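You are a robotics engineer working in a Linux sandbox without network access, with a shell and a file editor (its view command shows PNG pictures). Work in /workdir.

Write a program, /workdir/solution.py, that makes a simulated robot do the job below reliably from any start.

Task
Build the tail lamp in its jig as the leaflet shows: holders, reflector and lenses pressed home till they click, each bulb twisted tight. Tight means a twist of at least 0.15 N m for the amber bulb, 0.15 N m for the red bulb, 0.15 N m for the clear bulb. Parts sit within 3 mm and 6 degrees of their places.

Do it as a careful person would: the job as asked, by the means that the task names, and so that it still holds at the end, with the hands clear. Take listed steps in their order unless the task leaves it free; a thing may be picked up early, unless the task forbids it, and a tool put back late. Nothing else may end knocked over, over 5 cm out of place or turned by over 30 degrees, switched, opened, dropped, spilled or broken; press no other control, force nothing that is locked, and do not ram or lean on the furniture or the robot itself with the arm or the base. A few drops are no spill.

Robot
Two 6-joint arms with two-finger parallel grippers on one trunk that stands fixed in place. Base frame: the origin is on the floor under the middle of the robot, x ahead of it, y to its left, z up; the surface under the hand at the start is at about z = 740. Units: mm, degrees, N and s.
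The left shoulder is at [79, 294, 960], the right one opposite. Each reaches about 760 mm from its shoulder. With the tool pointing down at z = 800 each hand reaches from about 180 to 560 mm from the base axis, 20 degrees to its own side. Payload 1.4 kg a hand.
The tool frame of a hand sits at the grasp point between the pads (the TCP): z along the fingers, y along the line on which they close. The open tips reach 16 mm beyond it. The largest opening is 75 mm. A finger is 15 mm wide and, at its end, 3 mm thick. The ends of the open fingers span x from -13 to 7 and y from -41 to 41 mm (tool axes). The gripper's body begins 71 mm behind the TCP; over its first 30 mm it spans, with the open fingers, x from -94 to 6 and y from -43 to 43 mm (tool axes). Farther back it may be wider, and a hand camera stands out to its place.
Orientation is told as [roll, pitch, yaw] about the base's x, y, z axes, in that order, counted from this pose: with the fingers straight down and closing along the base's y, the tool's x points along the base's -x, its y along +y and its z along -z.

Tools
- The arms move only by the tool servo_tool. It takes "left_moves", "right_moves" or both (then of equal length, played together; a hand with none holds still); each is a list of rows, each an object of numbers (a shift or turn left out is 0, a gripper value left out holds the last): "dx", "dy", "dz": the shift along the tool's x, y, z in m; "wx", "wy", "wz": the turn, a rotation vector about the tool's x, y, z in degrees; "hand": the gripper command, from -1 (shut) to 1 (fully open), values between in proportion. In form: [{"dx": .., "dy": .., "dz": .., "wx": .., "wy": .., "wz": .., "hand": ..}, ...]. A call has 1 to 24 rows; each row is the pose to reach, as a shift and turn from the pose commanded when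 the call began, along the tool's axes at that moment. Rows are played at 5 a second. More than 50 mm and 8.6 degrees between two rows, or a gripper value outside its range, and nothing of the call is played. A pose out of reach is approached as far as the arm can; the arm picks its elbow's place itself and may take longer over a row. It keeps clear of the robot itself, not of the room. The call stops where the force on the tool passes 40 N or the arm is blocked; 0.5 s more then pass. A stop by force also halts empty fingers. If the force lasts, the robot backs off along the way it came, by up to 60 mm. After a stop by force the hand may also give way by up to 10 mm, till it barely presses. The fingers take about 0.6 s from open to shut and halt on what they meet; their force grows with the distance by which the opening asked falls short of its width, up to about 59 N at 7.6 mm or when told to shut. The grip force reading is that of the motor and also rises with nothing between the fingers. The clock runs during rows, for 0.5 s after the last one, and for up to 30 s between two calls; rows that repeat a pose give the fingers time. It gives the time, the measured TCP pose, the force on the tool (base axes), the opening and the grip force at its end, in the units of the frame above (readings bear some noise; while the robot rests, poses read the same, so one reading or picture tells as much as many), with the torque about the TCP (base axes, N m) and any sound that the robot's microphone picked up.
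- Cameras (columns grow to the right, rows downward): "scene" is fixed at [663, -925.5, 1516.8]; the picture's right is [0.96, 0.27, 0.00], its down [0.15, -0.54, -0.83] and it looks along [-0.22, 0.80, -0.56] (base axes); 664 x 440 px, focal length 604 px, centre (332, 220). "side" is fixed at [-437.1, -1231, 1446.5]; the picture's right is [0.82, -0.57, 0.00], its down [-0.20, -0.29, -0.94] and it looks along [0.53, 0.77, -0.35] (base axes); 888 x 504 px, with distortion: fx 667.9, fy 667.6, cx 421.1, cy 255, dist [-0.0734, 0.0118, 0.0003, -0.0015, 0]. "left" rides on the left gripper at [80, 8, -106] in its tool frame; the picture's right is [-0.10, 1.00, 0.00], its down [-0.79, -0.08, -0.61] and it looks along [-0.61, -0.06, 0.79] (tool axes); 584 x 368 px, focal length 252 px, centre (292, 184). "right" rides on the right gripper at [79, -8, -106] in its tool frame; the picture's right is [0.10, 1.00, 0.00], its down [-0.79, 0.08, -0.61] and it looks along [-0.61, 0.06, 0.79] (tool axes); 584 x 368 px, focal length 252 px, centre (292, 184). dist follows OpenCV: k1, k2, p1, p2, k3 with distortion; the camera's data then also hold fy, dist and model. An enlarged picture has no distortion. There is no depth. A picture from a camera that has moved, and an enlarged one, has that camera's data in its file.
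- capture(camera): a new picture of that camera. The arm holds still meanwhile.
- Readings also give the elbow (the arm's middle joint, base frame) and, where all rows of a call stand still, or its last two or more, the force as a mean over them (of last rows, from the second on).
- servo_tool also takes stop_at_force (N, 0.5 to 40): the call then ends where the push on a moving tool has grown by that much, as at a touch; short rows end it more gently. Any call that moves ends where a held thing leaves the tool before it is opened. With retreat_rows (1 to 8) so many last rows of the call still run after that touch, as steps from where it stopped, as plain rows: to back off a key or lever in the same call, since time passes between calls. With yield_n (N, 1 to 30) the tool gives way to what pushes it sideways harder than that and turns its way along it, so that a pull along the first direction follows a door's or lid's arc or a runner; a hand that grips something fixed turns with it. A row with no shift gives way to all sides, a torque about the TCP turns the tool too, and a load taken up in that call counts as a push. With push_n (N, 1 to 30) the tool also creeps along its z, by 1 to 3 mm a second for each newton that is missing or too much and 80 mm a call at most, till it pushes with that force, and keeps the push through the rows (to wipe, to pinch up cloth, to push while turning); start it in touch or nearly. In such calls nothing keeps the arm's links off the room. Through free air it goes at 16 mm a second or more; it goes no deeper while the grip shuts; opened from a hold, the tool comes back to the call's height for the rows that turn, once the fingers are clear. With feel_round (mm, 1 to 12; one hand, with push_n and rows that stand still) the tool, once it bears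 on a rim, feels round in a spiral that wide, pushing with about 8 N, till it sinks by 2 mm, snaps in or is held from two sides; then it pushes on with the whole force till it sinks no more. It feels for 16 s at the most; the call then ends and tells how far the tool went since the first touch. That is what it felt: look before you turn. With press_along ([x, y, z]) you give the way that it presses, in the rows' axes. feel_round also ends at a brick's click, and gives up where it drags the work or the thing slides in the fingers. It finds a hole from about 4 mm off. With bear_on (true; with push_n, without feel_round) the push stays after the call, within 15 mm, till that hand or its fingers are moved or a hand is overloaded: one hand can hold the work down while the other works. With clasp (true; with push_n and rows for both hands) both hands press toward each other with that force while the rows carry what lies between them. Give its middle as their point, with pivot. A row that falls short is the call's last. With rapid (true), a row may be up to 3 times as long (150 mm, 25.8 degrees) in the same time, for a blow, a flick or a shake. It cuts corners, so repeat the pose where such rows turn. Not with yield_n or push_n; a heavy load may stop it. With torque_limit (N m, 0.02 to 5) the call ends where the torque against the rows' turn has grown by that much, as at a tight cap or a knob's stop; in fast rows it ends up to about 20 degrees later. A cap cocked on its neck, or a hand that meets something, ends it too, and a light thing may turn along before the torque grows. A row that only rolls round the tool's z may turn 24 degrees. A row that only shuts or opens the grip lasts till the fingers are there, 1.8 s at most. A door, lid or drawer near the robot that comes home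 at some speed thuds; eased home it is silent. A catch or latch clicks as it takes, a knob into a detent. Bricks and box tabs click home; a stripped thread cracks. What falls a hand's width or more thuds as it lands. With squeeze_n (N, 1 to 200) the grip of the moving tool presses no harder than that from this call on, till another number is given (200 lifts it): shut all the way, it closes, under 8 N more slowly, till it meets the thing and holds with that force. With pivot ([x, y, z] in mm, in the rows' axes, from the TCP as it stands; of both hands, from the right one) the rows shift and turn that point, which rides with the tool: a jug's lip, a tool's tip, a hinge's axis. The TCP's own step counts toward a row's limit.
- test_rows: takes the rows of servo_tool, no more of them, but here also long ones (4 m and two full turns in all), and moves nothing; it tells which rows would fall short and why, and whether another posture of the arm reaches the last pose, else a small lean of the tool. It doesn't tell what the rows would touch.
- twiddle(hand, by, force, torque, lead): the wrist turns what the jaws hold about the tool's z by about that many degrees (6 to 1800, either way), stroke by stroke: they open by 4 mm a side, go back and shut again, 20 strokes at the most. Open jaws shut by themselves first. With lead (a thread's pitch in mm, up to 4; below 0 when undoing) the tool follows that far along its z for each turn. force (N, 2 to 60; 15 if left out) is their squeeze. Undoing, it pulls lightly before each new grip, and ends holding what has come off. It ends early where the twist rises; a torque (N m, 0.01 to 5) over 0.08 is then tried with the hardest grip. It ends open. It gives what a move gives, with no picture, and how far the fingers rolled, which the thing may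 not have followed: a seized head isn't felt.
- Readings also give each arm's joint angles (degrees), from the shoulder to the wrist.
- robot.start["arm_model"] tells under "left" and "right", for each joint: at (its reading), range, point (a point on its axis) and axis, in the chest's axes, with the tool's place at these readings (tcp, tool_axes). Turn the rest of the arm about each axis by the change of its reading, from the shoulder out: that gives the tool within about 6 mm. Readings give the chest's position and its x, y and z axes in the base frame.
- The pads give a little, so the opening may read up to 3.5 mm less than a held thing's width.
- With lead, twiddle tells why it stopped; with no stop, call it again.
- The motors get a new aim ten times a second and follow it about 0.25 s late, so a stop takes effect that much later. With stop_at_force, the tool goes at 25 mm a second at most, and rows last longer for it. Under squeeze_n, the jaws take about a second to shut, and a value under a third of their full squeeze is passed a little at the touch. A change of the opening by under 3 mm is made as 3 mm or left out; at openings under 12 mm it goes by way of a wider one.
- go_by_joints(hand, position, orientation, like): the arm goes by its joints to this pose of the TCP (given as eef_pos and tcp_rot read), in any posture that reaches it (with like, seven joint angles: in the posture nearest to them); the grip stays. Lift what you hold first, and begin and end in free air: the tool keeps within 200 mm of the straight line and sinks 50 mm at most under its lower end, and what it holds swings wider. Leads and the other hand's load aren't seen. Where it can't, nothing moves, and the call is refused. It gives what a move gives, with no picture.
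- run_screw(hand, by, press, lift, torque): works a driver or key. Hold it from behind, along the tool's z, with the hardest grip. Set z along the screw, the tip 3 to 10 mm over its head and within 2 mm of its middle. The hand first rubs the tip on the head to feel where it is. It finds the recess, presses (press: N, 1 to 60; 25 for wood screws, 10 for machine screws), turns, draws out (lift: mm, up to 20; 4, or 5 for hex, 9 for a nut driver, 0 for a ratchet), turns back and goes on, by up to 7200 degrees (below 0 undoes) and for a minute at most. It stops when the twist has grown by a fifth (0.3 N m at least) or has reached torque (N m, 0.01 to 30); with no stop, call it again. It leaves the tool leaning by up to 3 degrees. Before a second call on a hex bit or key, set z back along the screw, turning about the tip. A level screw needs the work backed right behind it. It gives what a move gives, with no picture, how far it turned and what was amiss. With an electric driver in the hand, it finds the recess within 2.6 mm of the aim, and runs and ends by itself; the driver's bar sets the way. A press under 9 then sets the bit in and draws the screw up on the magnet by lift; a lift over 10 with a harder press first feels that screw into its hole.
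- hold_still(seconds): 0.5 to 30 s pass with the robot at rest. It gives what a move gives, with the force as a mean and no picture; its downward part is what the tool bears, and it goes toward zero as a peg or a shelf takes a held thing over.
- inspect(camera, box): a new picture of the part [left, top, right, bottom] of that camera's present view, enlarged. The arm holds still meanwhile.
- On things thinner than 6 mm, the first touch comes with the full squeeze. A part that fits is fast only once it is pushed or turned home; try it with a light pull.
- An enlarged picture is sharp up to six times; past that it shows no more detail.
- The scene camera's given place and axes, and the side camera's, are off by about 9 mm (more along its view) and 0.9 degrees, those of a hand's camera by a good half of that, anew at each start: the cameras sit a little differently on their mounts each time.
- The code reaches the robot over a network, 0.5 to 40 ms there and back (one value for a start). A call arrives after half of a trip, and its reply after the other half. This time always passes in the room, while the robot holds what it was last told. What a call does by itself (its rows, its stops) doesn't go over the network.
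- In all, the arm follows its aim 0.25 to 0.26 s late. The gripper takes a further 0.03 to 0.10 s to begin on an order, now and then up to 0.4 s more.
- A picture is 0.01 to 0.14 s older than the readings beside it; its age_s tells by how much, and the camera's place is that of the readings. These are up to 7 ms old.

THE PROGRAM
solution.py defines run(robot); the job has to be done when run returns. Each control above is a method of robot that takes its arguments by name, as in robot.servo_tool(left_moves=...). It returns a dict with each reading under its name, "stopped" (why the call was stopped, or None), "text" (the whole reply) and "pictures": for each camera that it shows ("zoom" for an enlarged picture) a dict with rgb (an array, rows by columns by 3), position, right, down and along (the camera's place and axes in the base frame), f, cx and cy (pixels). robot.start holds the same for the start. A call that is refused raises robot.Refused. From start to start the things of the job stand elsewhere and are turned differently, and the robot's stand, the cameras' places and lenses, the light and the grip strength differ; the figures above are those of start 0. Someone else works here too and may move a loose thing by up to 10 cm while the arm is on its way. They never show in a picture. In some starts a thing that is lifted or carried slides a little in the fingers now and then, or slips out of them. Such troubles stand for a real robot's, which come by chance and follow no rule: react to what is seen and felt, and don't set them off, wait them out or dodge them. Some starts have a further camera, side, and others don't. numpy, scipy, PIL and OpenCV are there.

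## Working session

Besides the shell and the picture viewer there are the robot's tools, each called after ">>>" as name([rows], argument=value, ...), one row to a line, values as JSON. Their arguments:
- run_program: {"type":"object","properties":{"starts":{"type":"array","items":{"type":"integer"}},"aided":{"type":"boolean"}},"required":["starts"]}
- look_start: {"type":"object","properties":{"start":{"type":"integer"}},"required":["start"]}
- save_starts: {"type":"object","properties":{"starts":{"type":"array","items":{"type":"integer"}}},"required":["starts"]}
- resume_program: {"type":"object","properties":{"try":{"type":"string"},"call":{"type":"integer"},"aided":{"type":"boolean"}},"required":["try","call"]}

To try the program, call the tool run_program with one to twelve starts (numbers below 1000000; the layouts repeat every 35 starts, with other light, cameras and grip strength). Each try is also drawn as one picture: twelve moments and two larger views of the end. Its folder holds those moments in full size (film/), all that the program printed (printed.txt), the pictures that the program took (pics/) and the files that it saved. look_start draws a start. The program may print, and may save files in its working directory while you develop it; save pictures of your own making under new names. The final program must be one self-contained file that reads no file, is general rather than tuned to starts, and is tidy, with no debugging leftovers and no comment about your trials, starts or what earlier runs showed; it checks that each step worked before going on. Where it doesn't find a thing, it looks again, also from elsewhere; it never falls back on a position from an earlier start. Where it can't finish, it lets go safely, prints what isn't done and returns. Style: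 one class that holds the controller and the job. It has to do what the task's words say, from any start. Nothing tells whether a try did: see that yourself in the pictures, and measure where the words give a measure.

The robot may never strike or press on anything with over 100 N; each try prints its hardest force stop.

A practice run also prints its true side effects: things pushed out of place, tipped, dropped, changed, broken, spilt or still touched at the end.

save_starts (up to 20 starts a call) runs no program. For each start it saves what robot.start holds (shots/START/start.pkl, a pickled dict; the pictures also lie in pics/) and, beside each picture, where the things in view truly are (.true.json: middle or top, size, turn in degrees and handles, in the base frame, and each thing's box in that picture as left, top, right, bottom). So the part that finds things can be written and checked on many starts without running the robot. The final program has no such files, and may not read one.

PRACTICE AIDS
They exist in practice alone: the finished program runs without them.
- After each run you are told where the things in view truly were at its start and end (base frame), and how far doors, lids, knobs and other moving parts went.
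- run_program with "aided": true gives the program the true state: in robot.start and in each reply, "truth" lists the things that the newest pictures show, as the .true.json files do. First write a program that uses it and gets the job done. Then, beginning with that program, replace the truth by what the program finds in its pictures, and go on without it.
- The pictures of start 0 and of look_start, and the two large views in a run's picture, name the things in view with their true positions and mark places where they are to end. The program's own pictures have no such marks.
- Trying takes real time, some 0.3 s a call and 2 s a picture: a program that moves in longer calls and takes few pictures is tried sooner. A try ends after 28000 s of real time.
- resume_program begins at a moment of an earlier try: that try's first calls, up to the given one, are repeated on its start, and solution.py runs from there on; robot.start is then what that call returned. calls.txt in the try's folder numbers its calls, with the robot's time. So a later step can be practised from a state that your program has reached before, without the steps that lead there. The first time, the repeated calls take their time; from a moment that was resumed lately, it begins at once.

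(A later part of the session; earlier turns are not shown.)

```bash
cd /workdir; ls; ls src dev; wc -l src/*; cat src/00* 2>/dev/null; cat src/10_geometry.py
```

```text
dev
pics
runs
shots
solution.py
src
start0
dev:
__pycache__
abscal.py
abscal2.py
build.py
colstat.py
devtools.py
evalclose.py
evalfind.py
fingercal.py
geo.py
jigcal.py
job.py
kin.py
list.py
mont.py
partcal.py
shapefit.py

src:
10_geometry.py
15_things.py
20_arms.py
30_sight.py
40_room.py
50_survey.py
  400 src/10_geometry.py
   84 src/15_things.py
  145 src/20_arms.py
  236 src/30_sight.py
   89 src/40_room.py
   33 src/50_survey.py
  987 total
"""Builds the tail lamp in its jig: housing, holders, bulbs, reflector, lenses.

Each arm first calibrates itself by looking at the jig.  Parts are found by colour and outline
with the hand cameras, carried with grasps that a small planner picks (by way of the bench where
one grasp will not do), and every step is checked by sound, feel and sight.
Units are mm, degrees and N.  Poses are 4 x 4 matrices in the robot's base frame.
"""
from types import SimpleNamespace as Record

import cv2
import numpy as np
from scipy.ndimage import maximum_filter1d, uniform_filter1d

from scipy.spatial import ConvexHull
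from scipy.spatial.transform import Rotation

inv, norm = np.linalg.inv, np.linalg.norm


# ---------------------------------------------------------------- rigid motions

def pose(place=(0, 0, 0), axes=np.eye(3)):
    place, axes = np.asarray(place, float), np.asarray(axes, float)
    T = np.zeros(np.broadcast_shapes(place.shape[:-1], axes.shape[:-2]) + (4, 4))
    T[..., :3, :3], T[..., :3, 3], T[..., 3, 3] = axes, place, 1
    return T


def shift(x=0, y=0, z=0):
    return pose((x, y, z))


def about(axis, degrees):
    """Rotation matrices about x, y or z (0, 1, 2)."""
    angle = np.radians(degrees)
    R = np.zeros(np.shape(angle) + (3, 3))
    i, j = (axis + 1) % 3, (axis + 2) % 3
    R[..., axis, axis] = 1
    R[..., i, i] = R[..., j, j] = np.cos(angle)
    R[..., j, i], R[..., i, j] = np.sin(angle), -np.sin(angle)
    return R


def turn(axis, degrees):
    return pose(axes=about(axis, degrees))


def step(d):
    """The pose for a shift d[:3] and a rotation vector d[3:]."""
    d = np.asarray(d, float)
    axes = Rotation.from_rotvec(d[..., 3:].reshape(-1, 3), degrees=True).as_matrix()
    return pose(d[..., :3], axes.reshape(d.shape[:-1] + (3, 3)))


def between(A, B):
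    """The step that leads from pose A to pose B, in A's axes."""
    D = inv(A) @ B
    spin = Rotation.from_matrix(D[..., :3, :3].reshape(-1, 3, 3)).as_rotvec(degrees=True)
    return np.concatenate([D[..., :3, 3], spin.reshape(D.shape[:-2] + (3,))], -1)


def carried(T, point=(0, 0, 0)):
    """The matrix that turns a small step of a frame's child T into the same step of the frame."""
    R, (x, y, z) = T[:3, :3], T[:3, 3] - point
    lever = np.radians([[0, -z, y], [z, 0, -x], [-y, x, 0]])
    return np.block([[R, lever @ R], [np.zeros((3, 3)), R]])


def apply(T, points):
    return np.asarray(points, float) @ np.swapaxes(T[..., :3, :3], -1, -2) + (
        T[:3, 3] if T.ndim == 2 else T[..., None, :3, 3])


def unit(v):
    return np.asarray(v, float) / np.maximum(norm(v, axis=-1, keepdims=True), 1e-9)


def angle_between(a, b):
    return np.degrees(np.arccos(np.clip((unit(a) * unit(b)).sum(-1), -1, 1)))


def ramp(value, zero, one):
    return np.clip((value - zero) / (one - zero), 0, 1)


# ---------------------------------------------------------------- shapes
# A shape is a set of convex solids with sample points along their edges.  A row of `edges` holds
# the point, the tangent, the normals of both faces, the outward direction, the colour step that
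# is expected toward the inside (zero: any) and 0, 1 or 2 for outline only, crease or paint.

ANY, BRIGHT, DARK = (0, 0, 0), (.33, .33, .33), (-.33, -.33, -.33)
CUE = {"green": (-.7, 1, -.3), "blue": (-.7, -.2, .9), "yellow": (.45, .45, -.9),
       "amber": (.8, 0, -.8), "red": (.8, -.5, -.3), "clear": (-1, -.2, 1.3), "white": BRIGHT}


def ring(radius, z, x=0, y=0, n=40):
    a = np.arange(n) * 2 * np.pi / n
    return np.c_[x + radius * np.cos(a), y + radius * np.sin(a), np.full(n, z)]


def rect(half_x, half_y, z, x=0, y=0, radius=0):
    corners = []
    for k, (sx, sy) in enumerate(((1, 1), (-1, 1), (-1, -1), (1, -1))):
        for a in np.radians(90 * k + np.array([0, 30, 60, 90] if radius else [0])):
            corners.append((x + sx * (half_x - radius) + radius * np.cos(a),
                            y + sy * (half_y - radius) + radius * np.sin(a), z))
    return np.array(corners)


def edge_rows(a, b, gap, normals, outward, cue, kind):
    n = max(1, round(norm(b - a) / gap))
    points = a + (b - a) * (np.arange(n)[:, None] + .5) / n
    return np.c_[points, np.tile(np.r_[unit(b - a), normals, outward, cue, kind], (n, 1))]


def solid(outlines, colour=None, cue=ANY, creases=False, gap=2.):
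    corners = np.vstack(outlines)
    hull = ConvexHull(corners)
    normals, rows = hull.equations[:, :3], []
    for f, neighbours in enumerate(hull.neighbors):
        for k, g in enumerate(neighbours):
            flat = normals[f] @ normals[g]
            if g > f and flat < .9998:
                a, b = corners[np.delete(hull.simplices[f], k)]
                rows.append(edge_rows(a, b, gap, np.r_[normals[f], normals[g]],
                                      unit(normals[f] + normals[g]), cue, creases and flat < .85))
    body = Record(corners=corners, planes=np.unique(hull.equations.round(4), axis=0), colour=colour)
    return Record(edges=np.vstack(rows), solids=[body], patches=[body])


def paint(outline, colour=None, cue=ANY, gap=2., up=(0, 0, 1)):
    rows = [edge_rows(a, b, gap, np.r_[up, up], np.cross(unit(b - a), (0, 0, 1)), cue, 2)
            for a, b in zip(outline, np.roll(outline, -1, 0))]
    patches = [Record(corners=outline, colour=colour)] if colour else []
    return Record(edges=np.vstack(rows), solids=[], patches=patches)


def join(*shapes):
    return Record(edges=np.vstack([s.edges for s in shapes]),
                  solids=[b for s in shapes for b in s.solids],
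                  patches=[b for s in shapes for b in s.patches])


def hidden(eye, points, solids, margin=.3):
    """Which points have one of the solids between them and the eye."""
    out = np.zeros(len(points), bool)
    for body in solids:
        a = body.planes[:, :3] @ eye + body.planes[:, 3] + margin
        b = points @ body.planes[:, :3].T + body.planes[:, 3] + margin
        t = a / np.where(np.abs(a - b) < 1e-9, 1e-9, a - b)
        enter = np.where((a > 0) & (b <= 0), t, 0).max(1)
        leave = np.where((a <= 0) & (b > 0), t, 1).min(1)
        out |= ~((a > 0) & (b > 0)).any(1) & (enter < leave)
    return out


# Jig and housing share their axes: x runs from the amber end to the reflector, z is up.
BENCH_Z, JIG_TOP, BOARD_TOP = 740., 8., 10.
BENCH_X, BENCH_Y = (-520., 560.), (-228., 425.)
SOCKET_X = (-86., -24., 38.)
HOLDER_COLOURS, LAMP_COLOURS = ("green", "blue", "yellow"), ("amber", "red", "clear")
DECK, REFLECTOR_X = 17.3, 94.
FLANGE, HOLDER_TOP, GLOBE_Z, GLOBE_R, LENS_TOP, REFLECTOR_TOP = 12., 30., 34., 13., 57., 14.


def jig_shape():
    parts = [solid([rect(144.3, 54.7, z) for z in (0, -7.6)], "brown", DARK, gap=5)]
    profile = ((0, 0), (6.6, 0), (10.7, 1.5))
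    for a in (-1, 1):
        parts.append(solid([rect(4.05 - c, 20.1, z, a * (122.85 + c)) for z, c in profile], "pale", BRIGHT, True))
        for b in (-1, 1):
            parts.append(solid([rect(12.05, 4.05 - c, z, a * 100.05, b * (33.75 + c)) for z, c in profile],
                               "pale", BRIGHT, True))
            parts.append(solid([ring(3.9, z, a * 136.05, b * 46.05, 12) for z in (0, 1.3)], "pale", BRIGHT))
    for x, colour in zip(SOCKET_X, ("amber", "red", "white")):
        parts.append(paint(rect(18.2, 4.7, 0, x - .1, -46.5), colour, CUE[colour]))
    return join(*parts)


def housing_shape():
    parts = [solid([rect(117.8, 28.8, z) for z in (0, DECK - .3)], "black", DARK, gap=3)]
    for x, colour in zip(SOCKET_X, HOLDER_COLOURS):
        parts.append(paint(ring(19.9, DECK, x), colour, CUE[colour]))
        parts.append(paint(ring(16.75, DECK, x), "black", -np.array(CUE[colour])))
        wall = np.vstack([rect(1.7, 21.2, DECK, 22.7), rect(.95, 21.2, 23, 21.95)])
        parts += [solid([wall @ about(2, 90 * k).T + (x, 0, 0)], gap=4) for k in range(4)]
    for s in (-1, 1):
        parts.append(solid([rect(.8, 26.6, z, REFLECTOR_X + s * 17.7) for z in (DECK, 21.1)], gap=4))
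        parts.append(solid([rect(16.9, .8, z, REFLECTOR_X, s * 25.8) for z in (DECK, 21.1)], gap=4))
    return join(*parts)


def holder_shape(colour):
    cue = CUE[colour]
    return join(solid([ring(11.1, 0), ring(12.82, 1.55), ring(12.82, FLANGE)], colour, cue, gap=1),
                solid([ring(16, FLANGE), ring(16, FLANGE + 2.5)], colour, cue, gap=1),
                solid([ring(12.82, FLANGE + 2.5), ring(12.82, HOLDER_TOP)], colour, cue, True, 1),
                paint(ring(9, HOLDER_TOP - 1), gap=1), paint(ring(7.8, HOLDER_TOP - 1), "bore", DARK, 1))


def bulb_shape(colour):
    globe = [ring(GLOBE_R * np.cos(a), GLOBE_Z + GLOBE_R * np.sin(a), n=32)
             for a in np.radians(np.arange(-30, 90, 12))]
    return join(solid([ring(5.5, 0), ring(7.5, 2), ring(7.5, 18)], "metal", gap=1),
                solid([ring(7.3, 18)] + globe, colour, CUE[colour], gap=1))


def lens_shape(colour):
    outlines = [rect(half, half, z, radius=4.7) for half, z in ((28, 0), (28, 55), (26.1, LENS_TOP))]
    return join(solid(outlines, colour + " glass", CUE[colour], gap=1.5),
                paint(rect(27.5, 27.5, 55.8, radius=4.7), None, CUE[colour], 3))


def reflector_shape():
    return join(solid([rect(15, 23, z) for z in (0, 9)], "black", DARK, gap=1),
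                solid([rect(15, 23, z) for z in (9, REFLECTOR_TOP)], "red", CUE["red"], gap=1))


def board_shape():
    sockets = [solid([ring(13, z, 30, y, 24) for z in (BOARD_TOP, 22)], "pale", BRIGHT) for y in (-60, 0, 60)]
    return join(solid([rect(65, 95, z) for z in (0, BOARD_TOP)], "wood", (.6, 0, -.8), gap=5), *sockets)


def leaflet_shape():
    """The leaning card; its origin is the middle of its lower edge."""
    return solid([rect(210, 1, 0), rect(210, 1, 265, 0, 186)], "white", (0, 0, .7), gap=8)


def finger_shape(width):
    """The fingers as the hand's own camera sees them, in the tool's axes."""
    sections = ((16, -4.2, 6.1, 2.95), (1.1, -17.9, 5.7, 5.85), (-11, -27, 5.8, 8), (-45, -55, 5.4, 22.5))
    parts = []
    for s in (-1, 1):
        for pair in zip(sections, sections[1:]):
            parts.append(solid([[(back, s * width / 2, z), (front, s * width / 2, z),
                                 (front, s * (width / 2 + thick), z),
                                 (max(back, front - 12), s * (width / 2 + thick), z)]
                                for z, back, front, thick in pair], cue=DARK, gap=1))
    shape = join(*parts)
    E = shape.edges
    lengthwise, outer = np.abs(E[:, 5]) > .2, np.abs(E[:, 1]) > width / 2 + 1
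    shape.edges = E[(lengthwise & outer) | (E[:, 2] > 15)]
    shape.edges[:, :3] = apply(inv(step((-.3, 0, 1.4, 0, .7, 0))), shape.edges[:, :3])
    shape.solids = []
    return shape


# ---------------------------------------------------------------- the arms

SIDE = {"left": 1, "right": -1}
DOWN = np.diag([-1., 1, -1])
UPPER_ARM, FOREARM, WRIST_DROP, WRIST_TO_TCP = 264., np.array([245., 0, 60]), 74., np.array([44., 0, 166.3])
JOINT_LOW = np.array([-100., -60, 24, -88, 2, -118])
JOINT_HIGH = np.array([100., 118, 160, 88, 178, 118])
JOINT_SPREAD, MOUNT_SPREAD = (.6, .6, 1.2, 3, 2.5, 3), (3.5, 3.5, 7, .5, .5, .5)
FULL_OPEN = 75.
PLANK_X, PLANK_TOP = 140., 895.
CELL, MAP_CORNER, MAP_CELLS = 2., np.array([0., -800.]), (520, 800)


def arm_links(hand, shoulder, q):
    """The tool's pose, the elbow, the forearm's end and the wrist's axes at joint angles q."""
    s = SIDE[hand]
    swing = about(2, -s * q[..., 0])
    upper = swing @ about(1, q[..., 1])
    fore = upper @ about(1, q[..., 2] - 90)
    wrist = fore @ about(1, q[..., 3] - 90)
    axes = wrist @ about(0, s * (q[..., 4] - 90)) @ about(2, s * q[..., 5]) @ DOWN
    elbow = shoulder + 20 * swing[..., 0] + UPPER_ARM * upper[..., 2]
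    end = elbow + fore @ FOREARM
    return pose(end - WRIST_DROP * wrist[..., 2] + axes @ WRIST_TO_TCP, axes), elbow, end, wrist


def arm_joints(hand, shoulder, T):
    """The joint angles for tool poses T; an elbow angle of about 14 tells that it is too far."""
    s, axes = SIDE[hand], T[..., :3, :3]
    centre = T[..., :3, 3] - axes @ WRIST_TO_TCP - shoulder
    swing = np.degrees(np.arctan2(centre[..., 1], centre[..., 0]))
    M = about(2, -swing) @ axes @ DOWN
    pitch = np.arctan2(M[..., 0, 2], M[..., 2, 2])
    out = norm(centre[..., :2], axis=-1) - 20 + WRIST_DROP * np.sin(pitch)
    up = centre[..., 2] + WRIST_DROP * np.cos(pitch)
    span, fore = np.hypot(out, up), norm(FOREARM)
    lean = np.arccos(np.clip((UPPER_ARM ** 2 + span ** 2 - fore ** 2) / (2 * UPPER_ARM * span), -1, 1))
    bend = np.arccos(np.clip((span ** 2 - UPPER_ARM ** 2 - fore ** 2) / (2 * UPPER_ARM * fore), -1, 1))
    q2 = np.degrees(np.arctan2(out, up) - lean)
    q3 = np.degrees(bend + np.arctan2(FOREARM[2], FOREARM[0]))
    return np.stack([-s * swing, q2, q3, np.degrees(pitch) - q2 - q3 + 180,
                     90 - s * np.degrees(np.arcsin(np.clip(M[..., 1, 2], -1, 1))),
                     s * np.degrees(np.arctan2(M[..., 1, 0], M[..., 1, 1]))], -1)


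def camera_mount(hand):
    s = SIDE[hand]
    axes = Rotation.from_matrix([[-.0975 * s, -.787, -.6092], [.9952, -.077 * s, -.0597 * s], [0, -.6121, .7908]])
    return pose((79.45, 7.8 * s, -107.2), axes.as_matrix())


def hand_points(width):
    """Points on the outside of the fingers, the gripper and its camera, in the tool's axes."""
    points = []
    for z, back, thick in ((16, -5, 3), (9, -13, 4.5), (0, -22, 6), (-11, -35, 8), (-23, -52, 14),
                           (-35, -70, 20), (-47, -86, 25), (-60, -94, 26)):
        for x in np.linspace(back, 7, int((7 - back) / 13) + 2):
            points += [(x, s * (width / 2 + y), z) for s in (-1, 1) for y in (0, thick)]
    points += [(x, y, -72) for x in (-94, -60, -28, 6) for y in np.linspace(-56, 56, 8)]
    points += [(x, y, -100) for x in (-94, 6) for y in (-45, -15, 15, 45)]
    points += [(x, 0, -110) for x in (25, 40, 55)]
    cube = np.array([(x, y, z) for x in (-15, 15) for y in (-22, 0, 22) for z in (-15, 15)])
    return np.vstack([points, cube @ about(1, -37).T + (88, 0, -118)])


# ---------------------------------------------------------------- pictures

def project(view, points):
    """Pixels of points that are given in the camera's axes."""
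    return points[..., :2] / np.maximum(points[..., 2:], 1) * view.f + view.centre


def pixels(view, T, points):
    return project(view, apply(inv(view.T) @ T, points))


def on_plane(view, pixel, z):
    ray = view.T[:3, :3] @ np.r_[(np.asarray(pixel) - view.centre) / view.f, 1]
    return view.T[:3, 3] + ray * (z - view.T[2, 3]) / min(ray[2], -1e-3)


def fill(image, outline, value=1):
    hull = cv2.convexHull((np.clip(outline, -4000, 4000) * 8).astype(np.int32))
    cv2.fillConvexPoly(image, hull, value, cv2.LINE_8, 3)


def visible_edges(view, shape, T, mask):
    """The shape's edge samples that show when it lies at T in the camera's axes."""
    E, eye = shape.edges, inv(T)[:3, 3]
    sight = unit(eye - E[:, :3])
    facing1, facing2 = (sight * E[:, 6:9]).sum(1), (sight * E[:, 9:12]).sum(1)
    outline = (facing1 > 0) != (facing2 > 0)
    keep = outline | ((np.minimum(facing1, facing2) > .12) & (E[:, 18] > 0))
    E, outline = E[keep], outline[keep]
    X = apply(T, E[:, :3])
    u = project(view, X)
    keep = (X[:, 2] > 30) & (u > 3).all(1) & (u < view.size - 4).all(1)
    column, row = u[keep].round().astype(int).T
    keep[keep] = ~mask[row, column]
    keep[keep] = ~hidden(eye, E[keep, :3] + 1.3 * E[keep, 6:9] * (E[keep, 18:] > 1), shape.solids)
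    E, X, u, outline = E[keep], X[keep], u[keep], outline[keep]
    if len({body.colour for body in shape.solids}) == 1:
        outline &= ~hidden(eye, 2 * E[:, :3] - eye, shape.solids)
    tangent = project(view, X + E[:, 3:6] @ T[:3, :3].T * .1) - u
    outward = project(view, X + E[:, 12:15] @ T[:3, :3].T * .1) - u
    normal = unit(tangent[:, ::-1] * (1, -1))
    normal *= np.where((normal * outward).sum(1) < 0, -1, 1)[:, None]
    return E[:, :3], u, normal, E[:, 15:18] * (outline | (E[:, 18] > 1))[:, None]


def nearest_edges(view, u, normal, cue, reach):
    """How far along each normal the picture has a fitting edge, and how strong it is."""
    s = np.arange(-reach - 2, reach + 2.01)
    line = u[:, None] + s[None, :, None] * normal[:, None]
    across = (normal[:, ::-1] * (1, -1))[:, None]
    profile = sum(cv2.remap(view.smooth, (line + k * across).astype(np.float32), None, cv2.INTER_LINEAR,
                            borderMode=cv2.BORDER_REPLICATE) for k in (-1.2, 0, 1.2)) / 3
    slope = (profile[:, :-2] - profile[:, 2:]) / 2
    r = np.where(cue.any(1)[:, None], (slope * cue[:, None]).sum(2), np.sqrt((slope ** 2).mean(2)))
    peak = (r[:, 1:-1] >= r[:, :-2]) & (r[:, 1:-1] > r[:, 2:])
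    merit = peak * np.sqrt(np.maximum(r[:, 1:-1], 0)) * np.exp(-.5 * (s[2:-2] / reach) ** 2)
    k, j = merit.argmax(1) + 1, np.arange(len(u))
    a, b, c = r[j, k - 1], r[j, k], r[j, k + 1]
    offset = s[k + 1] + np.clip(.5 * (a - c) / np.minimum(a - 2 * b + c, -1e-6), -.5, .5)
    return offset, b * (merit.max(1) > 0)


def fit_edges(view, shape, T, cov, reach, mask, start=None):
    """Moves a shape, expected at T with covariance cov, onto the picture's edges.

    Gives its pose, the picture's information about it and the share of its edges that were found."""
    expected = inv(view.T) @ T
    T, stiffness = expected if start is None else inv(view.T) @ start, inv(cov)
    finest = 2 + view.f / 700
    for reach in np.geomspace(max(reach, finest), finest, 5).round().astype(int):
        X, u, normal, cue = visible_edges(view, shape, T, mask)
        if len(X) < 15:
            return None
        offset, strength = nearest_edges(view, u, normal, cue, reach)
        target, trust = u + offset[:, None] * normal, ramp(strength, .7, 3.5)
        # Neighbouring samples share their errors, so many of them count as no more than sixty.
        share = min(1., 60 / len(X)) / (.3 + view.f / 2500) ** 2
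        for scale in reach / np.array([1.5, 2, 2.5, 2.5]):
            Y = apply(T, X)
            miss = ((target - project(view, Y)) * normal).sum(1)
            g = np.c_[normal, -(normal * Y[:, :2]).sum(1) / Y[:, 2]] / Y[:, 2:] * view.f @ T[:3, :3]
            J = np.c_[g, np.radians(np.cross(X, g))]
            weight = share * trust / (1 + (miss / scale) ** 2) ** 2
            information = J.T @ (J * weight[:, None])
            T = T @ step(np.linalg.solve(information + stiffness,
                                         J.T @ (weight * miss) + stiffness @ between(T, expected)))
    found = (np.abs(miss) < finest * .55) & (trust > .15)
    return Record(T=view.T @ T, information=information, found=found.mean(), count=len(X), points=X, hits=found)
```

```bash
cd /workdir; cat src/15_things.py src/20_arms.py
```

```text
# ---------------------------------------------------------------- colours and things

# Ranges of log(red / green), log(blue / green) and log(brightness), all against the bench top.
COLOURS = {
    "brown": ((.12, .55), (-.4, .15), (-2.2, -.45)),
    "black": ((-.2, .1), (-.05, .5), (-4, -.7)),
    "wood": ((.1, .4), (-.6, -.12), (-1, .4)),
    "white": ((-.15, .05), (.07, .4), (-.6, 1)),
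    "pale": ((-.15, .1), (-.15, .3), (-.5, 1)),
    "green": ((-2, -.25), (-1.2, .1), (-2.5, .5)),
    "blue": ((-2, -.15), (.35, 2), (-2.5, .5)),
    "yellow": ((0, .3), (-4, -.62), (-2, .6)),
    "amber": ((.33, .8), (-4, -.62), (-2, .6)),
    "red": ((.58, 3), (-.25, .6), (-2.5, .5)),
    "clear": ((-.2, .04), (.06, .3), (-.65, 1)),
    "metal": ((-.2, .1), (.03, .3), (-1, 1)),
    "amber glass": ((.09, .65), (-1.6, -.085), (-1.3, .6)),
    "red glass": ((.1, 1.6), (-.09, .2), (-1.6, .5)),
    "clear glass": ((-.2, .02), (.03, .3), (-.7, 1)),
}


def alike(one, other):
    """Whether two colours can be taken for each other."""
    return all(a[0] < b[1] - .05 and b[0] < a[1] - .05 for a, b in zip(COLOURS[one], COLOURS[other]))


def make_thing(kind, colour, shape, symmetry, tilts=(0,)):
    """symmetry tells in how many turns about its z it looks the same; 0 stands for round."""
    corners = np.vstack([body.corners for body in shape.solids])
    middle = (corners.min(0) + corners.max(0)) / 2
    rests = []
    for tilt in tilts:
        T = turn(1, tilt) @ shift(*-middle)
        rests.append(shift(z=-apply(T, corners)[:, 2].min()) @ T)
    return Record(kind=kind, colour=colour, shape=shape, symmetry=symmetry, rests=rests, corners=corners,
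                  middle=middle, radius=norm(corners - middle, axis=1).max(), T=None, home=False)


def list_things():
    things = {"jig": make_thing("jig", "brown", jig_shape(), 1),
              "leaflet": make_thing("leaflet", "white", leaflet_shape(), 1),
              "board": make_thing("board", "wood", board_shape(), 1),
              "housing": make_thing("housing", "black", housing_shape(), 1)}
    for colour in LAMP_COLOURS:
        things[colour + " lens"] = make_thing("lens", colour + " glass", lens_shape(colour), 4)
    for colour in HOLDER_COLOURS:
        things[colour + " holder"] = make_thing("holder", colour, holder_shape(colour), 0, (0, 101.6, 88, 180))
    things["reflector"] = make_thing("reflector", "red", reflector_shape(), 2)
    for colour in LAMP_COLOURS:
        things[colour + " bulb"] = make_thing("bulb", colour, bulb_shape(colour), 0, (81,))
    for name, thing in things.items():
        thing.name = name
    return things


def middle_of(thing):
    return apply(thing.T, thing.middle)


def painted(view, thing, T):
    """For each of a thing's colours, the pixels that would show it."""
    labels, names, eye = np.zeros(view.size[::-1], np.uint8), [None], apply(inv(T), view.T[:3, 3])
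    patches = [p for p in thing.shape.patches if p.colour and (hasattr(p, "planes") or eye[2] > p.corners[0, 2])]
    to_camera = inv(view.T) @ T
    for patch in sorted(patches, key=lambda p: round(p.corners.mean(0) @ T[2, :3], 2)):
        if patch.colour not in names:
            names.append(patch.colour)
        fill(labels, project(view, apply(to_camera, patch.corners)), names.index(patch.colour))
    return {name: labels == k for k, name in enumerate(names) if name}


def covered(view, T, points):
    """The pixels behind the hull of those points that lie before the camera."""
    area, X = np.zeros(view.size[::-1], np.uint8), apply(inv(view.T) @ T, points)
    if (X[:, 2] > 20).any():
        fill(area, project(view, X[X[:, 2] > 20]))
    return area > 0


def grown(mask, by):
    return cv2.dilate(mask.astype(np.uint8), np.ones((2 * by + 1, 2 * by + 1), np.uint8)) > 0


class TailLampJob:
    """The controller of both arms and the job."""

    def __init__(self, robot):
        self.robot, self.reading = robot, robot.start
        chest = np.array(robot.start["chest position"], float)
        self.shoulder = {h: chest + np.r_[robot.start["arm_model"][h]["point"][0][:2], 0] for h in SIDE}
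        self.joint_offset = {h: np.zeros(6) for h in SIDE}
        self.arm_offset = {h: np.zeros(3) for h in SIDE}
        self.mount = {h: camera_mount(h) for h in SIDE}
        self.commanded = {h: self.read_pose(h) for h in SIDE}
        self.tint = {h: np.ones(3) for h in SIDE}
        self.held = {h: None for h in SIDE}
        self.heard = []
        self.sightings, self.solved = [], np.zeros(30)
        self.things = list_things()
        self.jig = self.things["jig"]

    # ------------------------------------------------------------ kinematics

    def links(self, hand, q):
        """arm_links for the true arm at the motors' angles q."""
        return arm_links(hand, self.shoulder[hand] + self.arm_offset[hand], q + self.joint_offset[hand])

    def joints_for(self, hand, T):
        """The motors' angles that put the tool truly at the poses T."""
        return arm_joints(hand, self.shoulder[hand] + self.arm_offset[hand], T) - self.joint_offset[hand]

    def margin(self, hand, T):
        """How many degrees the joints keep from their ends at the true tool poses T."""
        q = self.joints_for(hand, T)
        inside = np.minimum(q - JOINT_LOW, JOINT_HIGH - q).min(-1)
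        return np.minimum(inside, q[..., 2] + self.joint_offset[hand][2] - JOINT_LOW[2] + 4)

    def read_pose(self, hand):
        axes = Rotation.from_euler("xyz", self.reading[hand + "_tcp_rot"], degrees=True).as_matrix()
        return pose(self.reading[hand + "_eef_pos"], axes @ DOWN)

    def true_pose(self, hand, T):
        return self.links(hand, arm_joints(hand, self.shoulder[hand], T))[0]

    def motor_pose(self, hand, T):
        return arm_links(hand, self.shoulder[hand], self.joints_for(hand, T))[0]

    def tool(self, hand):
        """Where the tool truly is."""
        return self.true_pose(hand, self.read_pose(hand))

    def aim(self, hand):
        """Where the tool has truly been told to be."""
        return self.true_pose(hand, self.commanded[hand])

    def width(self, hand):
        return self.reading[hand + "_width"]

    # ------------------------------------------------------------ moving

    def call(self, name, **arguments):
        reply = getattr(self.robot, name)(**arguments)
        if "clock" in reply:
            self.reading = reply
            self.heard += [line for line in reply["text"].splitlines() if line.startswith("sound")]
        return reply

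    def play(self, hand, path, opening=None, rest=0, stride=42., **options):
        """Moves through the true tool poses of a path.  Gives the reason if it was stopped."""
        poses, last = [], self.commanded[hand]
        for T in path:
            d = between(last, self.motor_pose(hand, T))
            n = max(1, int(np.ceil(max(norm(d[:3]) / stride, norm(d[3:]) / 8))))
            poses += [last @ step(d * k / n) for k in range(1, n + 1)]
            last = poses[-1]
        poses += [last] * rest
        for first in range(0, len(poses), 24):
            rows = []
            for T in poses[first:first + 24]:
                d = between(self.commanded[hand], T) * (.001, .001, .001, 1, 1, 1)
                rows.append(dict(zip(("dx", "dy", "dz", "wx", "wy", "wz"), d.tolist())))
                if opening is not None:
                    rows[-1]["hand"] = float(np.clip(2 * opening / FULL_OPEN - 1, -1, 1))
            reply = self.call("servo_tool", **{hand + "_moves": rows}, **options)
            self.commanded[hand] = T
            if reply["stopped"] or "push_n" in options or "out of reach" in reply["text"]:
                self.commanded[hand] = self.read_pose(hand)
            if reply["stopped"]:
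                return reply["stopped"]
        return None

    def joint_path(self, hand, start, goal):
        a, b = self.joints_for(hand, start), self.joints_for(hand, goal)
        d = between(start, goal)
        n = int(max(np.abs(b - a).max() / 7, norm(d[3:]) / 7, norm(d[:3]) / 34)) + 1
        return self.links(hand, a + (b - a) * np.arange(1, n + 1)[:, None] / n)[0]

    # ------------------------------------------------------------ pictures

    def picture(self, hand, points=None, pad=1.15):
        """A picture from a hand's camera, enlarged to the given points if there are any."""
        shown = self.robot.start["pictures"][hand]
        size = np.array(shown["rgb"].shape[1::-1])
        box = None
        if points is not None:
            whole = Record(f=shown["f"], centre=np.array([shown["cx"], shown["cy"]]))
            u = np.clip(project(whole, apply(inv(self.tool(hand) @ self.mount[hand]), points)), 0, size)
            half = size / 2 * max((np.ptp(u, axis=0) / size).max() * pad, .2)
            if half[0] < .45 * size[0]:
                middle = np.clip((u.min(0) + u.max(0)) / 2, half, size - half)
                box = [int(v) for v in np.r_[middle - half, middle + half].round()]
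        if box:
            shot = self.call("inspect", camera=hand, box=box)["pictures"]["zoom"]
        else:
            shot = self.call("capture", camera=hand)["pictures"][hand]
        return self.make_view(hand, shot, self.width(hand))

    def make_view(self, hand, shot, width):
        axes = Rotation.from_matrix(np.array([shot["right"], shot["down"], shot["along"]]).T).as_matrix()
        rgb = np.asarray(shot["rgb"])
        view = Record(hand=hand, rgb=rgb, f=shot["f"], centre=np.array([shot["cx"], shot["cy"]]) - .5,
                      size=np.array(rgb.shape[1::-1]), width=width, colours={},
                      smooth=cv2.GaussianBlur(rgb.astype(np.float32), (0, 0), .6 + shot["f"] / 2000),
                      joints=arm_joints(hand, self.shoulder[hand], pose(shot["position"], axes) @ inv(camera_mount(hand))))
        self.place_view(view)
        return view

    def place_view(self, view):
        """Sets a view's camera pose and the mask of the hand itself from the present calibration."""
        view.T = self.links(view.hand, view.joints)[0] @ self.mount[view.hand]
        mask, to_camera = np.zeros(view.size[::-1], np.uint8), inv(self.mount[view.hand])
        sections = ((16.5, -5, 3.2), (1, -19, 6.2), (-11, -30, 8.5), (-45, -70, 23.5), (-66, -90, 25))
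        for s in (-1, 1):
            for pair in zip(sections, sections[1:]):
                corners = [(x, s * (view.width / 2 + y), z) for z, back, thick in pair
                           for x, y in ((back, 0), (6.5, 0), (6.5, thick))]
                fill(mask, project(view, apply(to_camera, corners)))
        fill(mask, project(view, apply(to_camera, np.vstack([rect(50, 63, z, -43) for z in (-62, -100)]))))
        grow = 2 * int(1.5 + view.f / 250) + 1
        view.mask = cv2.dilate(mask, np.ones((grow, grow), np.uint8)) > 0

    def viewpoint(self, hand, point, distance, yaw, pitch, roll=0, raised=16):
        """The tool pose that puts a point so many degrees above the middle of the picture."""
        axes = about(2, yaw) @ about(1, pitch) @ about(0, roll) @ DOWN
        sight = self.mount[hand] @ turn(0, raised) @ (0, 0, distance, 1)
        return pose(point - axes @ sight[:3], axes)
```

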